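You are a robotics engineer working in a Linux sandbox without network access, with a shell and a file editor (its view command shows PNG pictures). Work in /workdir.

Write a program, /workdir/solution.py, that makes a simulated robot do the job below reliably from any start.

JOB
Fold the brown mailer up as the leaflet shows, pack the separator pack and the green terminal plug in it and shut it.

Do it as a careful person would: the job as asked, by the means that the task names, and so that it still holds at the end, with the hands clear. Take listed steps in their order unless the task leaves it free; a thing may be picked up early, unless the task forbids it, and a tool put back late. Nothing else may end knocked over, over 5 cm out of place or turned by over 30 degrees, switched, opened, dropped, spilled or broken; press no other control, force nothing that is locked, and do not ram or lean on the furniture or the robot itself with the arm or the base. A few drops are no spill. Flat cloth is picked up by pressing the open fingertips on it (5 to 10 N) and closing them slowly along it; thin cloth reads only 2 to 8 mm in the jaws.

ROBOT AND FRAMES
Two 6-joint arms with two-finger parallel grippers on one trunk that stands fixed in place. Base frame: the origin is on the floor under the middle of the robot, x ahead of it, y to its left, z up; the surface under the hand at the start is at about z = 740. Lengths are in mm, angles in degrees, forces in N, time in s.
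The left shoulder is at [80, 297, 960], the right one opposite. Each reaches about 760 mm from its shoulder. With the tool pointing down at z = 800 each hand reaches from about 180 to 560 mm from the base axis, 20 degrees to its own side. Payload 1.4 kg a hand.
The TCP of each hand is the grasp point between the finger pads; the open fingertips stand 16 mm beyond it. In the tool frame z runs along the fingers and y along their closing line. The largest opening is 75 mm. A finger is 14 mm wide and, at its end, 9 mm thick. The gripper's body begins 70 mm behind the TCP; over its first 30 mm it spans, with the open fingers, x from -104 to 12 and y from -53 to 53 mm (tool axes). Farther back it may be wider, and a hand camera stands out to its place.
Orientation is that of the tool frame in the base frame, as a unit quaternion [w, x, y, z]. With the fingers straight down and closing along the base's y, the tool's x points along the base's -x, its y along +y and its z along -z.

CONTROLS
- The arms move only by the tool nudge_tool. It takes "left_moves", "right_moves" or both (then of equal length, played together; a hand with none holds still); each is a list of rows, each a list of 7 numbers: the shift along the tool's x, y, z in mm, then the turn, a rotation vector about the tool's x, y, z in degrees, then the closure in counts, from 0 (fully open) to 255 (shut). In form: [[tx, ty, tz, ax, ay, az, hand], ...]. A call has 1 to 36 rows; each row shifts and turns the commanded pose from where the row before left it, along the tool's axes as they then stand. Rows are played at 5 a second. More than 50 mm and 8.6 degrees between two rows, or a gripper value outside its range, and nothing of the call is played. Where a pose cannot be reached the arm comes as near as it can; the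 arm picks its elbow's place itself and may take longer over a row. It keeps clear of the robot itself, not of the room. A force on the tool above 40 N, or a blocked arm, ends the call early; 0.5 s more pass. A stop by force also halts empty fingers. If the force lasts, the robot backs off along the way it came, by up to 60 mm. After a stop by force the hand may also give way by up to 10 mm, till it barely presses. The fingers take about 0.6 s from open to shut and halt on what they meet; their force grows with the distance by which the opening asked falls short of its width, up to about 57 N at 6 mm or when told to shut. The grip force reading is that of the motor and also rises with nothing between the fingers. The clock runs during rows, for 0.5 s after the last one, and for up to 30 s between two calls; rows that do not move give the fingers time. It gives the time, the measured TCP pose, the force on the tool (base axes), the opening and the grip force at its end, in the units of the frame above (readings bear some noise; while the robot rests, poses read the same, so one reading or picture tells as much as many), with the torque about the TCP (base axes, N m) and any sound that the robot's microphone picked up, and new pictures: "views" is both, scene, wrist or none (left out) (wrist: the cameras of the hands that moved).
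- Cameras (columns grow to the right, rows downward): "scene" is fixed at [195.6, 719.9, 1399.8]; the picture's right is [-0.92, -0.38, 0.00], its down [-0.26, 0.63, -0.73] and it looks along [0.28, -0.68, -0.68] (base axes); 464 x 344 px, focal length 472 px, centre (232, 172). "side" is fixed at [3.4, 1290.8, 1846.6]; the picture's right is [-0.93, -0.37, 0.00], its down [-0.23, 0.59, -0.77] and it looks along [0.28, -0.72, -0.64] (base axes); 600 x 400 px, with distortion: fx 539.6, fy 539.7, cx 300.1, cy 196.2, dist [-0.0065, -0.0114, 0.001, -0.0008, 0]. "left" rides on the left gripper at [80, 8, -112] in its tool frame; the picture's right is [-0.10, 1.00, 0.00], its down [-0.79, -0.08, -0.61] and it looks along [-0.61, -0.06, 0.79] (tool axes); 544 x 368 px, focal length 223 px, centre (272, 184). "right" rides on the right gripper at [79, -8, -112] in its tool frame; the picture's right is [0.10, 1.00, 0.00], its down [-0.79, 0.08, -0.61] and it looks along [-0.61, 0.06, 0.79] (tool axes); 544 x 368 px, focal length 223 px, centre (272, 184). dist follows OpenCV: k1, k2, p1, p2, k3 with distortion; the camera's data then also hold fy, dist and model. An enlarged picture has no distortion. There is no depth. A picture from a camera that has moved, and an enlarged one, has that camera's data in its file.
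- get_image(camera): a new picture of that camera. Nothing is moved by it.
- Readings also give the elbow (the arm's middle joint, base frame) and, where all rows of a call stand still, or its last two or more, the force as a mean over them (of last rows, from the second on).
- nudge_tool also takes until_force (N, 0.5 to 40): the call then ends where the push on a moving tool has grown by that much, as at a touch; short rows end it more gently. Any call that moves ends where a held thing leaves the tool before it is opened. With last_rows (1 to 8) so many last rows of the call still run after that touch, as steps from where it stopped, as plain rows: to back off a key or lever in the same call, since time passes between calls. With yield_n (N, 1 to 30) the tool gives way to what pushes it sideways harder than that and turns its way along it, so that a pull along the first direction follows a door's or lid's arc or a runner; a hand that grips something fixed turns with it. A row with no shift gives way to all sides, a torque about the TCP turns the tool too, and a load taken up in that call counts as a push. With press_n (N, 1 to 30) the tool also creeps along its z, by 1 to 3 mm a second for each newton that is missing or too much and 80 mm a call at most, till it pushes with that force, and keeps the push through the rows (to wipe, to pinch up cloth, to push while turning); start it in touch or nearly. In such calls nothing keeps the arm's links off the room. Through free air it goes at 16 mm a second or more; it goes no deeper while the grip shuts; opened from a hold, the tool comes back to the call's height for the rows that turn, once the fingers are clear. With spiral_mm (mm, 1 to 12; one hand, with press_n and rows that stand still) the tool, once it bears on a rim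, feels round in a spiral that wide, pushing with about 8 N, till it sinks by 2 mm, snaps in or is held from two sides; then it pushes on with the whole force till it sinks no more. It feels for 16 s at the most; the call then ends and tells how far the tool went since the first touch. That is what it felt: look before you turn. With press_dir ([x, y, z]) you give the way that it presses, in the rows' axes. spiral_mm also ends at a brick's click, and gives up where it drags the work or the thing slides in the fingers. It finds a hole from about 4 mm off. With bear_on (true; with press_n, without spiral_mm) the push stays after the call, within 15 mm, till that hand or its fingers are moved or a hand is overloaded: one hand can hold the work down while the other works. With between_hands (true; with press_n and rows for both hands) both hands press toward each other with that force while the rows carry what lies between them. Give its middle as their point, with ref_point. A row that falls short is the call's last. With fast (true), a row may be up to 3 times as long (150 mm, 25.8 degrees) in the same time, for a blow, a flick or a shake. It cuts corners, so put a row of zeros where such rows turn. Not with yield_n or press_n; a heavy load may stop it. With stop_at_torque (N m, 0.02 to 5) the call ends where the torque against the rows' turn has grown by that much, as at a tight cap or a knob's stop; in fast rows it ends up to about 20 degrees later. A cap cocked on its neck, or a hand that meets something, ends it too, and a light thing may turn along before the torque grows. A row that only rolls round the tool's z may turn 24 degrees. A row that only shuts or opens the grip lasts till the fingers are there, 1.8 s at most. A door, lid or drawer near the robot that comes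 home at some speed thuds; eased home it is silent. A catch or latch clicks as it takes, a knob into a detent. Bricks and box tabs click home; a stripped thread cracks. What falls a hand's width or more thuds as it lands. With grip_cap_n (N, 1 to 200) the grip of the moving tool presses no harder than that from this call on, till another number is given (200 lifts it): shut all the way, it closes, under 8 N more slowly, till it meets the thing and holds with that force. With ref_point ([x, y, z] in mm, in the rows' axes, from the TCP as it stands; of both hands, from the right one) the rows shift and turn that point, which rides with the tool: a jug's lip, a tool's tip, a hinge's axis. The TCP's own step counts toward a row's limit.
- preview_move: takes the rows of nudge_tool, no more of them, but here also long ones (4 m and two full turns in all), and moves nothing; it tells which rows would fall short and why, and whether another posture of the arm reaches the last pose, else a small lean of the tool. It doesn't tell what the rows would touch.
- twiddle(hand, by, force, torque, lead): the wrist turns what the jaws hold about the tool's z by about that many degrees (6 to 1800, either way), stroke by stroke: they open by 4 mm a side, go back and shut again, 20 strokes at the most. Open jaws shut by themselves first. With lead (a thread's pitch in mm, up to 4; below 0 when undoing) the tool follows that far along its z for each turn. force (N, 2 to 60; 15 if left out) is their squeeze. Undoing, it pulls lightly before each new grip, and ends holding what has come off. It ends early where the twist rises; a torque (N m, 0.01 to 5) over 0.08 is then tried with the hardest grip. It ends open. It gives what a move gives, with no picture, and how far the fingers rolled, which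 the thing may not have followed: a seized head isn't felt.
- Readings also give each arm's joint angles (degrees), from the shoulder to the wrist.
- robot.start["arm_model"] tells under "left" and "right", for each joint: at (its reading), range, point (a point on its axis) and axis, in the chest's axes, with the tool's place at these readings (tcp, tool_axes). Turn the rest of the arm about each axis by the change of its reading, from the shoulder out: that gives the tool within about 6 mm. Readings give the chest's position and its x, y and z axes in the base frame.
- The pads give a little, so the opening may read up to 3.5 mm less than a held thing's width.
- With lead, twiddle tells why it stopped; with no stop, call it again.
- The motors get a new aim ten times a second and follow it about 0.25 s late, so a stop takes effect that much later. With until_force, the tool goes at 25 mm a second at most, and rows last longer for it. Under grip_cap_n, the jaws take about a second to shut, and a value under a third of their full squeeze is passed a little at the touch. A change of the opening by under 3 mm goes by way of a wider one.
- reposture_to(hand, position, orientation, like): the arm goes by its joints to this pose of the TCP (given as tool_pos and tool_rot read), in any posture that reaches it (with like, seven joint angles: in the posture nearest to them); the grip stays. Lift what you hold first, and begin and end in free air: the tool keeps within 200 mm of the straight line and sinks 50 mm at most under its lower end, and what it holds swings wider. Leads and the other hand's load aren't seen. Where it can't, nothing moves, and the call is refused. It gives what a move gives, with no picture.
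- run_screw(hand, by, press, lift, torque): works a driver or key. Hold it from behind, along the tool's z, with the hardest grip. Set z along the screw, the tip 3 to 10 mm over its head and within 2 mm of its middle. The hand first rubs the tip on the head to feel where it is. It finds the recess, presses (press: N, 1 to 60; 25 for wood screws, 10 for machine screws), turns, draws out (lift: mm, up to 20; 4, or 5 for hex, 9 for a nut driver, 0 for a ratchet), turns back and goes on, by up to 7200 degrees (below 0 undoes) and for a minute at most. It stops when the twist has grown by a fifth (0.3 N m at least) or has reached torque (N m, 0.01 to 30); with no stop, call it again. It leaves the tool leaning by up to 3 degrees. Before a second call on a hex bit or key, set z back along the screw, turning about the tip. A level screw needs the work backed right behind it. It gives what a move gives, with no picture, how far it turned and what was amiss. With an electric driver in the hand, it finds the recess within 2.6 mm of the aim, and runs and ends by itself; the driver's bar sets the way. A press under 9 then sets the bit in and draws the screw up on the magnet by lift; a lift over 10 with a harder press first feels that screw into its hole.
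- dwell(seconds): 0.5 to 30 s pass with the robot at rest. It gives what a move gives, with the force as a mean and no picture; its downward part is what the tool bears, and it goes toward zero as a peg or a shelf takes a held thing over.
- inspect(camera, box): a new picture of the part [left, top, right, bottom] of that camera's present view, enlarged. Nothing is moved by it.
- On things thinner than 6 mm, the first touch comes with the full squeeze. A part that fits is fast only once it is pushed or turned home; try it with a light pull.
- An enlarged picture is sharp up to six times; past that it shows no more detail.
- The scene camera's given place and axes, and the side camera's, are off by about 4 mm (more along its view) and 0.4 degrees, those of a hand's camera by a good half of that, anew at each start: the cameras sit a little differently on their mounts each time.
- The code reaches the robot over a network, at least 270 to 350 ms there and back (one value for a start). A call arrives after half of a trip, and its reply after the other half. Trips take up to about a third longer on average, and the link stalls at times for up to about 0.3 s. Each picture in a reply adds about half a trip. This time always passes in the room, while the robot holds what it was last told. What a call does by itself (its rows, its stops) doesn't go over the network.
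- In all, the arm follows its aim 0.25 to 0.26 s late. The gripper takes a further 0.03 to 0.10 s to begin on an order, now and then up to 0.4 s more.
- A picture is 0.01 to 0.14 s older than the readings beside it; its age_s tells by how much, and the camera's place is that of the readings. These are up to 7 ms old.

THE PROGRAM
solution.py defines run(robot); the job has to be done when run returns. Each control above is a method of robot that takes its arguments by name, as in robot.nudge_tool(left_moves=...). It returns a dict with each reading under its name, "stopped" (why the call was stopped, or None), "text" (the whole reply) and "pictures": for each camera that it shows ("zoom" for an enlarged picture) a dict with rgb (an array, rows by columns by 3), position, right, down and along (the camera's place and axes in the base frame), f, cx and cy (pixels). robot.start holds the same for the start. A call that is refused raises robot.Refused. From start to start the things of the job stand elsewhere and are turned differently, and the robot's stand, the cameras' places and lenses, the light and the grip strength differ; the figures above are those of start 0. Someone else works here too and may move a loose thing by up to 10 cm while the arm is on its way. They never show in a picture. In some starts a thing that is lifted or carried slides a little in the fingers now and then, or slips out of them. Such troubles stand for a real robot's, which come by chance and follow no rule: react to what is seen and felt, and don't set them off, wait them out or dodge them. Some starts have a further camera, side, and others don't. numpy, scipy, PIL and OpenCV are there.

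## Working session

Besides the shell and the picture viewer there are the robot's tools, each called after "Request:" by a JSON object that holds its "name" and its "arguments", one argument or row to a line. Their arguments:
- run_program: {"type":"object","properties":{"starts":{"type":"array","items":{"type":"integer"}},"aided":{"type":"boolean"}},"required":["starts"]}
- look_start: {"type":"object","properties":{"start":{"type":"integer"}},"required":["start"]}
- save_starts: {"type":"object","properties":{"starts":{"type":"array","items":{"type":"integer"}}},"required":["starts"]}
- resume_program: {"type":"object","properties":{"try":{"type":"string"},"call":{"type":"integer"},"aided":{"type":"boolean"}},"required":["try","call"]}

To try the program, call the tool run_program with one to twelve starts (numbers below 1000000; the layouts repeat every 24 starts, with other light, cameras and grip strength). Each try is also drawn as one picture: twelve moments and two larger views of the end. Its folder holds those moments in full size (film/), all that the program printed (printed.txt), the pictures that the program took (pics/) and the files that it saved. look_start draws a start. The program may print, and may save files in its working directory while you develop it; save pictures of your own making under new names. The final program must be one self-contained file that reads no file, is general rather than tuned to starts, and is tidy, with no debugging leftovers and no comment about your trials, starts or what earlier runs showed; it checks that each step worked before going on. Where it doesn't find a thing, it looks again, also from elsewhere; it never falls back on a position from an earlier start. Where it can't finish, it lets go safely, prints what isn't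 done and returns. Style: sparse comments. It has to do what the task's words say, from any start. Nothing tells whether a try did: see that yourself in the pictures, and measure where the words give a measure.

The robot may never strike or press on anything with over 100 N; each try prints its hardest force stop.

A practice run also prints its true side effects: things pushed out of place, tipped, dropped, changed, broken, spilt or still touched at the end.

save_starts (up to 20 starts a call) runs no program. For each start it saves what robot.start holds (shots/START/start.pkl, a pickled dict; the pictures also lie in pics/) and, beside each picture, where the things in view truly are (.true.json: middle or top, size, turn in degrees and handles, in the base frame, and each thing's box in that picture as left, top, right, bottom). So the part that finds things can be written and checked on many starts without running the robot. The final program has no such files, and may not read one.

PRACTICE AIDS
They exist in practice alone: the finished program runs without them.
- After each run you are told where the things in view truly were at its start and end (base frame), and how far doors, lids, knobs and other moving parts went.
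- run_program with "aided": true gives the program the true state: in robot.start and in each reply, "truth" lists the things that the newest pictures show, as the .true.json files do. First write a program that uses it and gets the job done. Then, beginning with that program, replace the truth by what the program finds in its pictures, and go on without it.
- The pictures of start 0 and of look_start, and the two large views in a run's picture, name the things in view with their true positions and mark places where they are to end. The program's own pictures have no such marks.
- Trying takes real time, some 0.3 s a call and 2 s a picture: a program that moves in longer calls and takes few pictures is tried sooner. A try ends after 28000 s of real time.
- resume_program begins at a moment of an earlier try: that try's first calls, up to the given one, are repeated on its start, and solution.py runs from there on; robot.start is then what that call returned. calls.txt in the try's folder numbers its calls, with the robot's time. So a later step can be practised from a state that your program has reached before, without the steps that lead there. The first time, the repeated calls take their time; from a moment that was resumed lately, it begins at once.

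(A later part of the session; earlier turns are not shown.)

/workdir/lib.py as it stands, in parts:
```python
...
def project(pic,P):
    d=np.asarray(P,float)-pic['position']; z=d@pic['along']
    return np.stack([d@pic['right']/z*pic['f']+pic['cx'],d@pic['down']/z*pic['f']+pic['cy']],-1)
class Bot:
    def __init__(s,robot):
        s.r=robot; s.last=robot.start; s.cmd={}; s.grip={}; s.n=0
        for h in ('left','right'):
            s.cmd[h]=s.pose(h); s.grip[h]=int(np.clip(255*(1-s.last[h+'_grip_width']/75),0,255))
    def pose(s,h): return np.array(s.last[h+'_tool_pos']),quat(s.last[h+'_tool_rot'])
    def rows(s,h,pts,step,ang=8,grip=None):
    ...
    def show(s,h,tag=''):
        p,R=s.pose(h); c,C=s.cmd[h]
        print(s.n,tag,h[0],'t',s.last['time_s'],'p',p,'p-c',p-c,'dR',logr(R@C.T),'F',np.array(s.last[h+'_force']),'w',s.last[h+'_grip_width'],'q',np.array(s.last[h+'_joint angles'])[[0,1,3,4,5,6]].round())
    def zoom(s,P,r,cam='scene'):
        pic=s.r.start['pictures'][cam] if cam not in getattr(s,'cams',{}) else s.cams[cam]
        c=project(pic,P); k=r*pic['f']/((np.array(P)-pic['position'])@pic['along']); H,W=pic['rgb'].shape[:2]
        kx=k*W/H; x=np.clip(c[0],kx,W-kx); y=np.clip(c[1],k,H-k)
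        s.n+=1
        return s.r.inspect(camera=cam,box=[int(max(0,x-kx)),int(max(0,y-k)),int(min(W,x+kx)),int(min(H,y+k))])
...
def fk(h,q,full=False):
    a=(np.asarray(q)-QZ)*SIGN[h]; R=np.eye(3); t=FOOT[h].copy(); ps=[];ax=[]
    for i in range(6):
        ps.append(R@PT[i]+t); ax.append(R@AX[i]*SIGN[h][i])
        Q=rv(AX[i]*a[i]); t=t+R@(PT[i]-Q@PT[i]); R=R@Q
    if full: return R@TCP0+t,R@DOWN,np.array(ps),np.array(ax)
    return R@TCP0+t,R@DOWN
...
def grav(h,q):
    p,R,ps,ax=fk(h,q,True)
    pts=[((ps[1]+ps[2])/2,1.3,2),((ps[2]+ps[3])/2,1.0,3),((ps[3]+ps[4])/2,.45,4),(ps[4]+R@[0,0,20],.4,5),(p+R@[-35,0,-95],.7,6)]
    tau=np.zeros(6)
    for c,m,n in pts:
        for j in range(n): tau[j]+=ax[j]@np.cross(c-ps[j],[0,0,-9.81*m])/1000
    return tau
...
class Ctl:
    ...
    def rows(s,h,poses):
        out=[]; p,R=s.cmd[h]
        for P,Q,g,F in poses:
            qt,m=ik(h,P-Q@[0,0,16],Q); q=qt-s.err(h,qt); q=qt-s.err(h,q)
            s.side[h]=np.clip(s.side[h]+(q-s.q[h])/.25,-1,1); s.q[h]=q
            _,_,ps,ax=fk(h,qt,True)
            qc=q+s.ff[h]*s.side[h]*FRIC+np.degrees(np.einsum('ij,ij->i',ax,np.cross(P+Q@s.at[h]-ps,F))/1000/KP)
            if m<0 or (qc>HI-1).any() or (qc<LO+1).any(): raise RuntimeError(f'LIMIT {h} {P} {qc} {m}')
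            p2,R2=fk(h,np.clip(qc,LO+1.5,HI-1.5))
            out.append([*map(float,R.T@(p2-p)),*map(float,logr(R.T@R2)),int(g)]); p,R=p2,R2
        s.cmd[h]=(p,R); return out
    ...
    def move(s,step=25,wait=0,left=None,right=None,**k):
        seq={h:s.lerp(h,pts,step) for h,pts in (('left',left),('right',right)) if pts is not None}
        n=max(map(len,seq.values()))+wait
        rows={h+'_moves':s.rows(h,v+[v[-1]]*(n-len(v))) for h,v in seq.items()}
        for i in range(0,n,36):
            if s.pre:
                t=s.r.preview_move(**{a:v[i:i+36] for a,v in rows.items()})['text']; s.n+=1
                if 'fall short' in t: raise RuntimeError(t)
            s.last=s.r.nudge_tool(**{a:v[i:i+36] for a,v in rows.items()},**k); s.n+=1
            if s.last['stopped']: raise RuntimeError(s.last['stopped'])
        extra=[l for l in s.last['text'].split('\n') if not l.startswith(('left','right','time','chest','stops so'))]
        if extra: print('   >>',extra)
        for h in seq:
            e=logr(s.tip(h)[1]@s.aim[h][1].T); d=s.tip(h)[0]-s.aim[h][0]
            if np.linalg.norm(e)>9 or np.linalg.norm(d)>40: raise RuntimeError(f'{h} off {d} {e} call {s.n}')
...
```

Request:
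{"name": "run_program", "arguments": {
  "starts": [22],
  "aided": true
}}

```text
start 22: the program ran to its end; ended at 73 s after 42 calls; force stops 0; side effects: none; picture: runs/036_start22/film.png
truly, at the start (base frame, mm): brown mailer middle [365.0, -53.0, 741.0], turned -98.0 degrees; separator pack middle [488.0, 231.0, 749.0], turned 111.0 degrees; brown mailer inside top [369.0, -54.0, 742.0], turned -98.0 degrees; green terminal plug middle [605.0, -225.0, 749.0], turned -74.0 degrees; brown mailer left front ear middle [298.0, 64.0, 741.0], turned to -0.0 degrees (shut 90.0, open 0.0); brown mailer left wall top middle [385.0, 94.0, 741.0], turned to 0.0 degrees (shut 90.0, open 0.0); brown mailer left outer wall middle [381.0, 62.0, 741.0], turned to -0.0 degrees (shut 90.0, open 0.0); brown mailer left inner wall middle [389.0, 125.0, 741.0], turned to 0.0 degrees (shut 90.0, open 0.0); brown mailer front wall middle [283.0, -42.0, 741.0], turned to 0.0 degrees (shut 90.0, open 0.0); brown mailer left back ear middle [461.0, 42.0, 741.0], turned to 0.0 degrees (shut 90.0, open 0.0); brown mailer back wall middle [448.0, -64.0, 741.0], turned to -0.0 degrees (shut 90.0, open 0.0); brown mailer left lid wing middle [544.0, 23.0, 741.0], turned to 0.0 degrees (shut 90.0, open 0.0); brown mailer right front ear middle [269.0, -148.0, 741.0], turned to -0.0 degrees (shut 90.0, open 0.0); brown mailer right outer wall middle [349.0, -168.0, 741.0], turned to -0.0 degrees (shut 90.0, open 0.0); brown mailer lid middle [529.0, -76.0, 741.0], turned to -0.0 degrees (shut 90.0, open 0.0); brown mailer right inner wall middle [340.0, -231.0, 741.0], turned to 0.0 degrees (shut 90.0, open 0.0)
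truly, at the end (base frame, mm): brown mailer middle [402.0, 1.0, 741.0], turned -99.0 degrees; separator pack middle [491.0, 234.0, 749.0], turned 114.0 degrees; brown mailer inside top [406.0, 1.0, 742.0], turned -99.0 degrees; green terminal plug middle [605.0, -225.0, 749.0], turned -74.0 degrees; brown mailer right front ear middle [305.0, -92.0, 741.0], turned to 0.0 degrees (shut 90.0, open 0.0); brown mailer right wall top middle [380.0, -145.0, 741.0], turned to 0.1 degrees (shut 90.0, open 0.0); brown mailer right outer wall middle [384.0, -113.0, 741.0], turned to -0.0 degrees (shut 90.0, open 0.0); brown mailer right inner wall middle [375.0, -177.0, 741.0], turned to 0.0 degrees (shut 90.0, open 0.0); brown mailer right back ear middle [467.0, -117.0, 741.0], turned to 0.0 degrees (shut 90.0, open 0.0); brown mailer front wall middle [320.0, 14.0, 741.0], turned to 0.1 degrees (shut 90.0, open 0.0); brown mailer left inner wall middle [429.0, 179.0, 741.0], turned to 0.0 degrees (shut 90.0, open 0.0); brown mailer left wall top middle [424.0, 148.0, 741.0], turned to 0.0 degrees (shut 90.0, open 0.0); brown mailer left outer wall middle [420.0, 116.0, 741.0], turned to 0.0 degrees (shut 90.0, open 0.0); brown mailer left front ear middle [337.0, 119.0, 741.0], turned to 0.0 degrees (shut 90.0, open 0.0); brown mailer back wall middle [485.0, -11.0, 741.0], turned to -0.0 degrees (shut 90.0, open 0.0); brown mailer left back ear middle [499.0, 94.0, 741.0], turned to 0.1 degrees (shut 90.0, open 0.0)
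truly, parts that move: brown mailer left front ear turns from 90 (shut) to 0 (open) degrees: -0 at the start, -0 to -0 on the way, 0 at the end; brown mailer left wall top turns from 90 (shut) to 0 (open) degrees: 0 at the start, 0 to 0 on the way, 0 at the end; brown mailer left outer wall turns from 90 (shut) to 0 (open) degrees: -0 at the start, -0 to -0 on the way, 0 at the end; brown mailer left inner wall turns from 90 (shut) to 0 (open) degrees: 0 at the start, 0 to 0 on the way, 0 at the end; brown mailer front wall turns from 90 (shut) to 0 (open) degrees: 0 at the start, 0 to 0.1 on the way, 0.1 at the end; brown mailer left back ear turns from 90 (shut) to 0 (open) degrees: 0 at the start, 0 to 0.1 on the way, 0.1 at the end; brown mailer back wall turns from 90 (shut) to 0 (open) degrees: -0 at the start, -0 to -0 on the way, -0 at the end; brown mailer left lid wing turns from 90 (shut) to 0 (open) degrees: 0 at the start, 0 to 0.1 on the way, 0.1 at the end
(4, 0, (0, 40, 0), 0) box [0.  7.3] 0.0 tip [ 0.  35.8 -1.8] lag [ 0.1 -4.3 -2.3] [-0.3 -0.   0. ] F [-4.8 -5.3  2.4]
(8, 0, (0, -50, 0), 0) box [  3. -22.] 1.0 tip [  4.  -28.6   0.2] lag [ 3.3 22.5 -3.1] [ 4.  -0.7  0.6] F [2.  6.5 7. ]
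(4, 0, (0, 0, 0), 20) box [0. 0.] 0.0 tip [ 1.  -9.5 -3.3] lag [ 1.4 -7.5 -1.9] [-1.3  0.  -2. ] F [3.7 2.1 4.1]
(10, 0, (0, 0, 0), -20) box [0. 1.] -1.0 tip [ 1.1  3.5 -0.3] lag [-0.3  4.9 -4. ] [ 1.1 -0.2  2.1] F [-4.1 -1.5  6.3]
(4, 255, (-30, 0, 0), 0) box [-8.  0.] 0.0 tip [-14.6   0.5  -3.5] lag [16.1  1.4 -2.4] [ 0.4 -2.3  0.5] F [5.8 1.9 3.4]
[148.  -69.7  -1.3]
(-2, 0, (148, -70)) box [33. 29.] 0.0 tip [42.2 33.5 -0.6] lag [-2.7 -0.6  0.1] [-0.6  0.7  0. ] F [-2.8 -2.   2.7]
[142.3 -61.2  -1.9]
[146.5  73.7   1.5]
(-1, 25, (148, 70)) box [-13.  19.] -2.0 tip [-37.5  41.9  -0.1] lag [ 0.4 -2.3  2.4] [-0.5  0.  -0.4] F [ 5.5 -0.3  0. ]
[125.5  50.6   1.4]
[147.5 -69.6  -2.2]
(-4, 0, (148, -70)) box [22. 21.] 1.0 tip [35.2 22.5 -0.5] lag [-10.7  -9.5   1.3] [-1.9  2.  -0.7] F [-3.5 -3.1  2.7]
[142.7 -59.4  -2.7]
```

```bash
cd /workdir
mkdir -p src && cat > src/a_base.py <<'E'
"""Folds a roll-end mailer, packs two things in it and shuts it."""
from collections import namedtuple

import cv2
import numpy as np
from scipy.ndimage import map_coordinates
from scipy.optimize import least_squares
from scipy.spatial.transform import Rotation

TABLE = 740.0
HANDS = ("left", "right")
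SIDE = {"left": -1, "right": 1}
OTHER = {"left": "right", "right": "left"}
OPEN, SHUT = 0, 255
UP = np.array([0.0, 0.0, 1.0])
DOWN = np.diag([-1.0, 1.0, -1.0])


class Trouble(Exception):
    pass


def sin(a):
    return np.sin(np.radians(a))


def cos(a):
    return np.cos(np.radians(a))


def wrap(a):
    return (a + 180) % 360 - 180


def azimuth(d):
    return np.degrees(np.arctan2(d[1], d[0]))


def rot(vector):
    return cv2.Rodrigues(np.radians(np.array(vector, float)))[0]


def unrot(R):
    return np.degrees(Rotation.from_matrix(R).as_rotvec())


def rx(a):
    return rot([a, 0, 0])


def ry(a):
    return rot([0, a, 0])


def rz(a):
    return rot([0, 0, a])


def gap(width):
    return float(np.clip(255 * (1 - width / 75), 0, 255))


class Frame:
    """An origin and axes in the base frame; mirrored axes turn a right hand's moves into a left hand's."""

    def __init__(self, origin, R):
        self.origin, self.R = np.array(origin, float), R

    def __call__(self, x, y, z):
        return self.origin + self.R @ [x, y, z]

    def local(self, p):
        return (p - self.origin) @ self.R

    def sub(self, x, y, turn=0, z=0):
        return Frame(self(x, y, z), self.R @ rz(turn))

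    def side(self, hand):
        return Frame(self.origin, self.R @ np.diag([SIDE[hand], 1.0, 1.0]))

    def tool(self, camera, lean=0, toward=None, first=np.eye(3)):
        """Fingers down, the camera at an azimuth, the hand leaning toward an azimuth (the camera's if none)."""
        toward = camera if toward is None else toward
        R = self.R @ first @ rz(toward) @ ry(lean) @ rz(camera - toward + 180) @ DOWN
        return R * [1, np.sign(np.linalg.det(R)), 1]


WORLD = Frame([0, 0, TABLE], np.eye(3))

# ---------------------------------------------------------------- arms

JOINT_SIGN = {"left": np.array([-1.0, 1, 1, 1, 1, 1]), "right": np.array([1.0, 1, 1, 1, -1, -1])}
JOINT_ZERO = np.array([0.0, 0, 90, 90, 90, 0])
JOINT_LOW = np.array([-148.0, -88, 2, -88, 2, -118])
JOINT_HIGH = np.array([173.0, 118, 175, 88, 178, 118])
JOINT_AXIS = np.array([[0.0, 0, 1], [0, 1, 0], [0, 1, 0], [0, 1, 0], [1, 0, 0], [0, 0, 1]])
JOINT_POINT = np.array([[0.0, 0, 0], [20, 0, 960], [20, 0, 1224], [265, 0, 1284], [265, 0, 1210], [265, 0, 1210]])
JOINT_STIFFNESS = np.array([80.0, 80, 80, 10, 10, 10])
JOINT_FRICTION = np.array([0.32, 1.1, 0.55, 0.6, 0.7, 0.47])
JOINT_MIDDLE = np.array([20.0, 30, 100, 35, 90, 0])
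TIP_AT_ZERO = np.array([221.0, 0, 1027.7])
FOOT = {"left": np.array([60.0, 300, 0]), "right": np.array([60.0, -300, 0])}
TIP = np.array([0.0, 0, 16])


def forward(hand, q):
    """The fingertips' pose, and each joint's point and axis."""
    R, t, points, axes = np.eye(3), FOOT[hand], [], []
    for axis, point, sign, a in zip(JOINT_AXIS, JOINT_POINT, JOINT_SIGN[hand], q - JOINT_ZERO):
        points.append(R @ point + t)
        axes.append(R @ axis * sign)
        Q = rot(axis * a * sign)
        t = t + R @ (point - Q @ point)
        R = R @ Q
    return R @ TIP_AT_ZERO + t, R @ DOWN, np.array(points), np.array(axes)


def inverse(hand, p, R):
    """The joint angles for a pose of the fingertips, and their least margin in degrees."""
    G = R @ DOWN
    wrist = p - FOOT[hand] + G @ (JOINT_POINT[4] - TIP_AT_ZERO)
    a1 = azimuth(wrist)
    M = rz(-a1) @ G
    pitch, a5, a6 = np.degrees([np.arctan2(M[0, 2], M[2, 2]), -np.arcsin(np.clip(M[1, 2], -1, 1)),
                                np.arctan2(M[1, 0], M[1, 1])])
    r = np.hypot(*wrist[:2]) + 74 * sin(pitch) - 20
    z = wrist[2] + 74 * cos(pitch) - 960
    upper, fore = 264, np.hypot(245, 60)
    c = (r * r + z * z - upper ** 2 - fore ** 2) / (2 * upper * fore)
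    bend = np.degrees(np.arccos(np.clip(c, -1, 1)))
    a2 = azimuth([z, r]) - azimuth([upper + fore * cos(bend), fore * sin(bend)])
    a3 = bend - azimuth([60, 245])
    q = np.array([a1, a2, a3, pitch - a2 - a3, a5, a6]) * JOINT_SIGN[hand] + JOINT_ZERO
    return q, min((q - JOINT_LOW).min(), (JOINT_HIGH - q).min(), bend - 12 - 100 * max(c - 1, 0))


def torques(points, axes, at, force):
    return np.einsum("ij,ij->i", axes, np.cross(at - points, force)) / 1000


def weight_torques(hand, q):
    p, R, points, axes = forward(hand, q)
    links = [((points[1] + points[2]) / 2, 1.3, 2), ((points[2] + points[3]) / 2, 1.0, 3),
             ((points[3] + points[4]) / 2, 0.45, 4), (points[4] + R @ [0, 0, 20], 0.4, 5),
             (p + R @ [-35, 0, -111], 0.7, 6)]
    return sum(torques(points, axes, c, -9.81 * m * UP) * (np.arange(6) < n) for c, m, n in links)


def error_terms(hand, q):
    """What a joint's reading is off by is a sum of these: an offset, a flex and a gain."""
    return np.array([np.ones(6), weight_torques(hand, q), np.radians(q - JOINT_MIDDLE)])


Aim = namedtuple("Aim", "p R grip force at", defaults=(None, None, None, (0, 0, 0), (0, 0, 0)))


class Arm:
    """Turns true fingertip poses into commands that allow for the joints' errors, friction and softness."""

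    def __init__(self, name, reading):
        self.name, self.errors, self.drift = name, np.zeros((3, 6)), np.zeros(6)
        self.read(reading)
        self.aim = Aim(grip=gap(self.width))
        self.resync()

    def read(self, reading):
        w, x, y, z = reading[self.name + "_tool_rot"]
        R = Rotation.from_quat([x, y, z, w]).as_matrix()
        self.measured = np.array(reading[self.name + "_tool_pos"]) + R @ TIP, R
        self.q = inverse(self.name, *self.measured)[0]
        self.width = reading[self.name + "_grip_width"]
        self.force = np.array(reading[self.name + "_force"])

    def resync(self):
        self.command, self.q_aim = self.measured, self.q
        self.aim = Aim(*self.pose(), self.aim.grip)

    def error(self, q):
        return (self.errors * error_terms(self.name, q)).sum(0)

    def pose(self):
        return forward(self.name, self.q + self.error(self.q))[:2]

    def recalibrate(self, errors):
        self.errors = errors
        p, R = forward(self.name, self.q_aim + self.error(self.q_aim))[:2]
        self.aim = self.aim._replace(p=p, R=R)

    def solve(self, aim):
        true, margin = inverse(self.name, aim.p, aim.R)
        q = true - self.error(true - self.error(true))
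        return true, q, min(margin, (q - JOINT_LOW).min() - 2, (JOINT_HIGH - q).min() - 2)

    def steps(self, aims, step, turn, swing):
        last, out = self.aim, []
        for aim in aims:
            aim = Aim(*(old if new is None else new for old, new in zip(last, aim)))
            w, push = unrot(last.R.T @ aim.R), np.subtract(aim.force, last.force)
            n = max(np.linalg.norm(aim.p - last.p) / step, np.linalg.norm(w) / turn, np.linalg.norm(push) / 4, 1)
            if swing:
                start, end = (inverse(self.name, a.p, a.R)[0] for a in (last, aim))
                n = max(n, np.abs(end - start).max() / turn)
            n = int(np.ceil(n - 1e-6))
            for t in np.arange(1, n + 1) / n:
                p, R = last.p + (aim.p - last.p) * t, last.R @ rot(w * t)
                if swing and t < 1:
                    p, R = forward(self.name, start + (end - start) * t)[:2]
                out.append(Aim(p, R, aim.grip, last.force + push * t, aim.at))
            last = aim
        return out

    def commands(self, steps):
        q_last, drift, out = self.q_aim, self.drift, []
        for aim in steps:
            true, q, margin = self.solve(aim)
            if margin < 0:
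                raise Trouble(f"the {self.name} hand cannot reach {aim.p.round()}")
            drift, q_last = np.clip(drift + (q - q_last) / 0.25, -1, 1), q
            free = max(0, 1 - np.linalg.norm(aim.force) / 6)
            give = np.degrees(torques(*forward(self.name, true)[2:], aim.p + aim.at, aim.force) / JOINT_STIFFNESS)
            out.append(np.clip(q + free * drift * JOINT_FRICTION + give, JOINT_LOW + 1.5, JOINT_HIGH - 1.5))
        return out, q_last, drift

    def rows(self, joints, grips):
        (p, R), out = self.command, []
        for q, grip in zip(joints, grips):
            P, Q = forward(self.name, q)[:2]
            shift = R.T @ (P - Q @ TIP - p + R @ TIP)
            out.append([*map(float, shift), *map(float, unrot(R.T @ Q)), int(round(grip))])
            p, R = P, Q
        return out, (p, R)


class Arms:
    def __init__(self, robot):
        self.robot, self.reply, self.heard = robot, robot.start, ""
        self.arm = {h: Arm(h, robot.start) for h in HANDS}

    def __getitem__(self, hand):
        return self.arm[hand]

    def take(self, reply):
        self.reply = reply
        self.heard += " ".join(line for line in reply["text"].lower().splitlines() if "sound" in line or "heard" in line)
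        for arm in self.arm.values():
            arm.read(reply)

    def play(self, joints, grips, check=True, **options):
        """Plays joint commands, halving any step that is too long for one row."""
        for _ in range(4):
            rows = {h: self[h].rows(joints[h], grips[h])[0] for h in joints}
            sizes = np.array([[np.linalg.norm(np.divide(r[:6], [48, 48, 48, 8.2, 8.2, 8.2])) for r in v] for v in rows.values()])
            for i in np.flatnonzero(sizes.max(0) > 1)[::-1]:
                for h in joints:
                    before = joints[h][i - 1] if i else inverse(h, *self[h].command)[0]
                    joints[h].insert(i, (before + joints[h][i]) / 2)
                    grips[h].insert(i, grips[h][i])
            if sizes.max() <= 1:
                break
        for i in range(0, sizes.shape[1], 36):
            parts = {h: self[h].rows(joints[h][i:i + 36], grips[h][i:i + 36]) for h in joints}
            moves = {h + "_moves": part[0] for h, part in parts.items()}
            text = self.robot.preview_move(**moves)["text"] if check else ""
            if "fall short" in text:
                if i:
                    self.hold_still(joints)
                raise Trouble(text)
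            self.take(self.robot.nudge_tool(**moves, **options))
            for h, part in parts.items():
                self[h].command = part[1]
                self[h].aim = self[h].aim._replace(grip=part[0][-1][6])
            if self.reply["stopped"]:
                for h in joints:
                    self[h].resync()
                raise Trouble(self.reply["stopped"])

    def hold_still(self, hands):
        for h in hands:
            command = self[h].command
            self[h].resync()
            self[h].command = command

    def move(self, paths, step=25, turn=6, wait=0, swing=False, **options):
        steps = {h: self[h].steps(aims, step, turn, swing) for h, aims in paths.items()}
        count = max(map(len, steps.values())) + wait
        steps = {h: s + s[-1:] * (count - len(s)) for h, s in steps.items()}
        plans = {h: self[h].commands(s) for h, s in steps.items()}
        self.play({h: plan[0] for h, plan in plans.items()}, {h: [a.grip for a in s] for h, s in steps.items()}, **options)
        for h, plan in plans.items():
            self[h].aim, self[h].q_aim, self[h].drift = steps[h][-1], *plan[1:]

    def go(self, hand, *aims, **options):
        self.move({hand: aims}, **options)

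    def settle(self, *hands, tolerance=1.5, tries=3):
        """Nudges joints that friction has left short of their aim."""
        for _ in range(tries):
            joints = {}
            for arm in map(self.arm.get, hands):
                if np.linalg.norm(arm.pose()[0] - arm.aim.p) > tolerance:
                    lead, short = inverse(arm.name, *arm.command)[0] - arm.q, arm.q_aim - arm.q
                    off, way = np.abs(short) > 0.17, np.sign(short)
                    extra = np.clip(way * lead - np.abs(short) + 0.2, JOINT_FRICTION, 2 * JOINT_FRICTION)
                    joints[arm.name] = [np.where(off, arm.q_aim + way * extra, arm.q + lead / 2)]
                    arm.drift = np.where(off, way, arm.drift)
            if not joints:
                break
            self.play(joints, {h: [self[h].aim.grip] for h in joints}, check=False)

    def dwell(self, seconds):
        self.take(self.robot.dwell(seconds=seconds))
E
cat > dev.py <<'E'
import sys,pickle,glob,numpy as np
np.set_printoptions(precision=1,suppress=True,linewidth=220)
G={}
for f in sorted(glob.glob('/workdir/src/*.py')): exec(compile(open(f).read(),f,'exec'),globals())
def truth(r): return {t['name'].replace('brown mailer ',''):t for t in r.get('truth',[])}
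def short(n): return ''.join(w[0] for w in n.split())
def angles(r):
    T=truth(r); m=T.get('brown mailer',{})
    return str((m.get('centre'),m.get('yaw'),m.get('tilt'))).replace('.0','')+' '+' '.join(f"{short(n)}={t['now']:.0f}" for n,t in sorted(T.items()) if 'now' in t and abs(t['now'])>1.5)
def tframe(r): m=truth(r)['brown mailer']; return Frame([*m['centre'][:2],740],rz(m['yaw']))
def oldcal(A):
    for h in HANDS:
        x=pickle.load(open(f'/workdir/cal22_{h}.pkl','rb')); e=np.array([x[:6],x[12:18],x[24:30]]); e[0,0]-=e[2,0]*np.radians(20); A[h].recalibrate(e)
def sync(A,h,up=0):
    p,R=A[h].measured; p=p+[0,0,up]; q=Rotation.from_matrix(R).as_quat()
    A.take(A.robot.reposture_to(hand=h,position=list(map(float,p-R@TIP)),orientation=list(map(float,np.roll(q,1))),like=list(A.reply[h+'_joint angles'])))
    A[h].resync(); A[h].command=(p,R)
def show(A,h,F,tag=''):
    p,R=A[h].pose(); a=A[h].aim
    print(tag,h[0],'p',F.local(p),'e',(p-a.p)@F.R,'dR',unrot(R@a.R.T)@F.R,'F',A[h].force@F.R,'w',A[h].width,angles(A.reply))
def proj(pic,P):
    d=np.asarray(P,float)-pic['position']; z=d@pic['along']
    return np.stack([d@pic['right']/z*pic['f']+pic['cx'],d@pic['down']/z*pic['f']+pic['cy']],-1)
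def zoom(A,P,r,cam='scene',tag='',start=22):
    pic=pickle.load(open(f'/workdir/shots/{start}/start.pkl','rb'))['pictures'][cam]
    c=proj(pic,P); k=r*pic['f']/((np.array(P)-pic['position'])@pic['along']); H,W=pic['rgb'].shape[:2]
    kx=k*W/H; x=np.clip(c[0],kx,W-kx); y=np.clip(c[1],k,H-k)
    r=A.robot.inspect(camera=cam,box=[int(max(0,x-kx)),int(max(0,y-k)),int(min(W,x+kx)),int(min(H,y+k))])
    print('  Z',tag,angles(r)); return r
class Counting:
    def __init__(s,r): s._r=r; s.n=0; s.start=r.start; s.Refused=r.Refused
    def __getattr__(s,k):
        f=getattr(s._r,k)
        def g(**a): s.n+=1; return f(**a)
        return g
E
cat > src/d_skills.py <<'E'

# ---------------------------------------------------------------- folding

class Span:
    """An open hand astride a flat flap: the far finger pins the card, the near one meets the edge."""

    def __init__(self, arms, hand, hinge, length, camera, lean):
        self.arms, self.hand, self.hinge, self.camera, self.lean = arms, hand, hinge, camera, lean
        self.far, self.width, self.rocked = length + 3 - 75, 72, -1.5

    def aim(self, z, width, grip, press=0, share=0.35):
        tilt = ry(-self.rocked)
        along = self.hinge.R @ tilt[:, 0]
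        p = self.hinge(self.far, 0, z) + self.hinge.R @ tilt @ [width / 2, 0, 5.5 * sin(self.lean)]
        return Aim(p, self.hinge.tool(self.camera, self.lean, first=tilt), grip, -press * UP, (share - 0.5) * width * along)

    def above(self, z=25):
        return self.aim(z, 75, OPEN)

    def land(self):
        self.arms.go(self.hand, self.above(4), step=15, wait=1, grip_cap_n=200)
        self.arms.settle(self.hand, tries=2)
        self.arms.go(self.hand, self.aim(1, 75, OPEN, 16), wait=1, check=False)

    def pinch(self):
        self.arms.go(self.hand, self.aim(1, 72, SHUT, 16, 0.25), wait=5, grip_cap_n=8, check=False)
        self.width = self.arms[self.hand].width

    def rock(self, *angles):
        aims = []
        for self.rocked in angles:
            aims.append(self.aim(1, self.width - 0.07 * self.rocked, SHUT, 16, 0.1))
        self.arms.go(self.hand, *aims, check=False)
        return self.arms[self.hand].width > self.width - 14

    def leave(self):
        self.arms.go(self.hand, self.aim(1, 75, OPEN, 10, 0.1), wait=1, grip_cap_n=200, check=False)
        self.arms.go(self.hand, self.above(35))


def round_hinge(length, angle, preload):
    """Where a fingertip pushes a flap to an angle: below its edge at first, then on its outer face."""
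    t = np.clip((angle - 80) / 50, 0, 1)
    edge = np.array([length * cos(angle) - preload, 0, max(length * sin(angle) - 12, 6)])
    face = np.array([(length - 13) * cos(angle) + 4 * sin(angle), 0, (length - 13) * sin(angle) + 4])
    return edge * (1 - t) + face * t


def sweep(hinge, length, start, end, preload=6):
    angles = np.linspace(start, end, int(abs(end - start) / 9) + 2)
    return [Aim(hinge(*round_hinge(length, a, preload))) for a in angles]
E
cat > solution.py <<'E'
exec(open('/workdir/dev.py').read())
def run(robot):
    robot=Counting(robot); A=Arms(robot); oldcal(A)
    B=Frame([365,-53.3,740],rz(-98))
    A.move({h:[Aim(B.side(h)(190,0,120),B.side(h).tool(270,20))] for h in HANDS},swing=True,views='wrist')
    for name,u,v,L in (('inner wall',150.6,0,58.2),('back ear',83.4,80,49.3)):
        for h in HANDS:
            n=0
            for i in range(6):
                S=Span(A,h,B.side(h).sub(u,v),L,270,20)
                A.go(h,S.above(),views='wrist'); S.land(); S.pinch(); ok=S.rock(0,5,11,17,23,29,33); a=angles(A.reply); w=A[h].width; S.leave()
                print(h,name,S.width,w,ok,a,'->',angles(A.reply)); B=tframe(A.reply); n+=ok
                if n==2: break
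            A.go(h,Aim(B.side(h)(190,v,100),B.side(h).tool(270,20)))
        H={h:B.side(h).sub(u,v) for h in HANDS}
        A.move({h:[Aim(H[h](L+14,0,60),H[h].tool(270,30,0),SHUT),Aim(H[h](L+14,0,7))] for h in HANDS},wait=1,views='wrist')
        A.move({h:sweep(H[h],L,20,20) for h in HANDS},wait=1,step=8); print(angles(A.reply))
        for a,b in ((20,90),(90,140),(140,178)):
            A.move({h:sweep(H[h],L,a,b) for h in HANDS},wait=1); show(A,'right',H['right'],b)
        zoom(A,B(0,30,20),230)
        A.move({h:sweep(H[h],L,178,100,0)+[Aim(H[h](35,0,L-12)),Aim(H[h](50,0,100))] for h in HANDS},views='wrist')
        B=tframe(zoom(A,B(0,30,20),230)); print('call',robot.n)
E
python3 -c "
exec(open('dev.py').read())
import lib
q=np.array([30,20,100,40,80,30.]); p,R=forward('right',q)[:2]; P,Q=lib.fk('right',q); print(p-P-Q@TIP, inverse('right',p,R), weight_torques('right',q)-lib.grav('right',q))"
```

```text
[-0. -0. -0.] (array([ 30.,  20., 100.,  40.,  80.,  30.]), np.float64(48.0)) [ 0. -0. -0. -0. -0.  0.]
```

Request:
{"name": "run_program", "arguments": {
  "starts": [22],
  "aided": true
}}

```text
start 22: the program crashed; ended at 113 s after 85 calls; force stops 0; side effects: spares box back is still touched; spares box left back ear is still touched; picture: runs/037_start22/film.png
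truly, at the start (base frame, mm): brown mailer middle [365.0, -53.0, 741.0], turned -98.0 degrees; separator pack middle [488.0, 231.0, 749.0], turned 111.0 degrees; brown mailer inside top [369.0, -54.0, 742.0], turned -98.0 degrees; green terminal plug middle [605.0, -225.0, 749.0], turned -74.0 degrees; brown mailer left front ear middle [298.0, 64.0, 741.0], turned to -0.0 degrees (shut 90.0, open 0.0); brown mailer left wall top middle [385.0, 94.0, 741.0], turned to 0.0 degrees (shut 90.0, open 0.0); brown mailer left outer wall middle [381.0, 62.0, 741.0], turned to -0.0 degrees (shut 90.0, open 0.0); brown mailer left inner wall middle [389.0, 125.0, 741.0], turned to 0.0 degrees (shut 90.0, open 0.0); brown mailer front wall middle [283.0, -42.0, 741.0], turned to 0.0 degrees (shut 90.0, open 0.0); brown mailer left back ear middle [461.0, 42.0, 741.0], turned to 0.0 degrees (shut 90.0, open 0.0); brown mailer back wall middle [448.0, -64.0, 741.0], turned to -0.0 degrees (shut 90.0, open 0.0); brown mailer left lid wing middle [544.0, 23.0, 741.0], turned to 0.0 degrees (shut 90.0, open 0.0); brown mailer right front ear middle [269.0, -148.0, 741.0], turned to -0.0 degrees (shut 90.0, open 0.0); brown mailer right outer wall middle [349.0, -168.0, 741.0], turned to -0.0 degrees (shut 90.0, open 0.0); brown mailer lid middle [529.0, -76.0, 741.0], turned to -0.0 degrees (shut 90.0, open 0.0); brown mailer right inner wall middle [340.0, -231.0, 741.0], turned to 0.0 degrees (shut 90.0, open 0.0)
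truly, at the end (base frame, mm): brown mailer middle [378.0, -151.0, 741.0], turned -87.0 degrees; separator pack middle [488.0, 231.0, 749.0], turned 111.0 degrees; brown mailer inside top [382.0, -151.0, 742.0], turned -87.0 degrees; green terminal plug middle [612.0, -246.0, 749.0], turned -90.0 degrees; brown mailer left back ear middle [455.0, -40.0, 741.0], turned to 0.4 degrees (shut 90.0, open 0.0); brown mailer left outer wall middle [373.0, -35.0, 741.0], turned to 0.4 degrees (shut 90.0, open 0.0); brown mailer left wall top middle [371.0, -3.0, 741.0], turned to 0.5 degrees (shut 90.0, open 0.0); brown mailer left lid wing middle [540.0, -43.0, 741.0], turned to 0.5 degrees (shut 90.0, open 0.0); brown mailer back wall middle [462.0, -147.0, 741.0], turned to 0.0 degrees (shut 90.0, open 0.0); brown mailer left inner wall middle [370.0, 27.0, 753.0], turned to 21.9 degrees (shut 90.0, open 0.0); brown mailer right inner wall middle [386.0, -314.0, 772.0], turned to 59.9 degrees (shut 90.0, open 0.0); brown mailer right outer wall middle [384.0, -267.0, 743.0], turned to 3.9 degrees (shut 90.0, open 0.0); brown mailer right front ear middle [302.0, -262.0, 741.0], turned to 0.7 degrees (shut 90.0, open 0.0); brown mailer right wall top middle [385.0, -299.0, 745.0], turned to -0.2 degrees (shut 90.0, open 0.0); brown mailer lid middle [544.0, -143.0, 741.0], turned to 0.0 degrees (shut 90.0, open 0.0); brown mailer left front ear middle [291.0, -48.0, 741.0], turned to 0.3 degrees (shut 90.0, open 0.0)
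truly, parts that move: brown mailer left front ear turns from 90 (shut) to 0 (open) degrees: -0 at the start, -0 to 0.3 on the way, 0.3 at the end; brown mailer left wall top turns from 90 (shut) to 0 (open) degrees: 0 at the start, -0.1 to 11.9 on the way, 0.5 at the end; brown mailer left outer wall turns from 90 (shut) to 0 (open) degrees: -0 at the start, -0.1 to 4.9 on the way, 0.4 at the end; brown mailer left inner wall turns from 90 (shut) to 0 (open) degrees: 0 at the start, -0.4 to 48.9 on the way, 21.9 at the end; brown mailer front wall turns from 90 (shut) to 0 (open) degrees: 0 at the start, 0 to 0.1 on the way, 0.1 at the end; brown mailer left back ear turns from 90 (shut) to 0 (open) degrees: 0 at the start, 0 to 0.5 on the way, 0.4 at the end; brown mailer back wall turns from 90 (shut) to 0 (open) degrees: -0 at the start, -0 to 0.1 on the way, 0 at the end; brown mailer left lid wing turns from 90 (shut) to 0 (open) degrees: 0 at the start, 0 to 0.5 on the way, 0.5 at the end
left inner wall 66.5 59.4 True ([364, -50, 741], -98, 0) liw=31 lwt=9 -> ([364, -52, 741], -98, 0) liw=10
left inner wall 67.0 59.5 True ([364, -49, 741], -99, 0) liw=44 lwt=6 -> ([364, -50, 741], -98, 0) liw=16
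right inner wall 67.8 46.8 False ([362, -53, 741], -98, 0) liw=16 riw=2 -> ([363, -52, 741], -98, 0) liw=16 riw=2
right inner wall 65.6 57.5 True ([360, -54, 741], -97, 0) liw=16 riw=32 rwt=9 -> ([361, -51, 741], -97, 0) liw=16 riw=10
right inner wall 62.3 55.5 True ([359, -53, 741], -96, 0) liw=16 riw=42 rwt=7 -> ([359, -51, 741], -97, 0) liw=16 riw=16
([361, -49, 741], -97, 0) liw=20 riw=23 rwt=3
90 r p [-3.7  3.6 49.4] e [0.3 3.6 2.6] dR [ 0.4  0.9 -0.2] F [ 2.1  1.2 -3. ] w 0.0 ([358, -76, 742], -96, 0) liw=49 low=5 lwt=12 riw=105 row=18 rwt=13
140 r p [-33.4   5.5  35.8] e [-1.3  5.5  2.8] dR [ 0.8  1.3 -0.3] F [ 1.3 -2.6  1.8] w 0.0 ([369, -134, 742], -91, 1) liw=28 low=4 lwt=3 riw=60 row=4
178 r p [-47.4   5.4  10.1] e [-2.3  5.4  4.6] dR [ 0.6  1.4 -0.3] F [1.2 0.1 2.1] w 0.0 ([378, -153, 741], -87, 0) liw=21 riw=60 row=4
  Z  ([379, -153, 741], -87, 0) liw=21 riw=60 row=4
  Z  ([379, -153, 741], -87, 0) liw=22 riw=60 row=4
call 79
Traceback (most recent call last):
  File "solution.py", line 11, in run
    A.go(h,S.above(),views='wrist'); S.land(); S.pinch(); ok=S.rock(0,5,11,17,23,29,33); a=angles(A.reply); w=A[h].width; S.leave()
                                                             ~~~~~~^^^^^^^^^^^^^^^^^^^^
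  File "/workdir/src/d_skills.py", line 33, in rock
    self.arms.go(self.hand, *aims, check=False)
    ~~~~~~~~~~~~^^^^^^^^^^^^^^^^^^^^^^^^^^^^^^^
  File "/workdir/src/a_base.py", line 293, in go
    self.move({hand: aims}, **options)
    ~~~~~~~~~^^^^^^^^^^^^^^^^^^^^^^^^^
  File "/workdir/src/a_base.py", line 287, in move
    plans = {h: self[h].commands(s) for h, s in steps.items()}
                ~~~~~~~~~~~~~~~~^^^
  File "/workdir/src/a_base.py", line 217, in commands
    raise Trouble(f"the {self.name} hand cannot reach {aim.p.round()}")
<run_path>.Trouble: the left hand cannot reach [454. -54. 750.]
```

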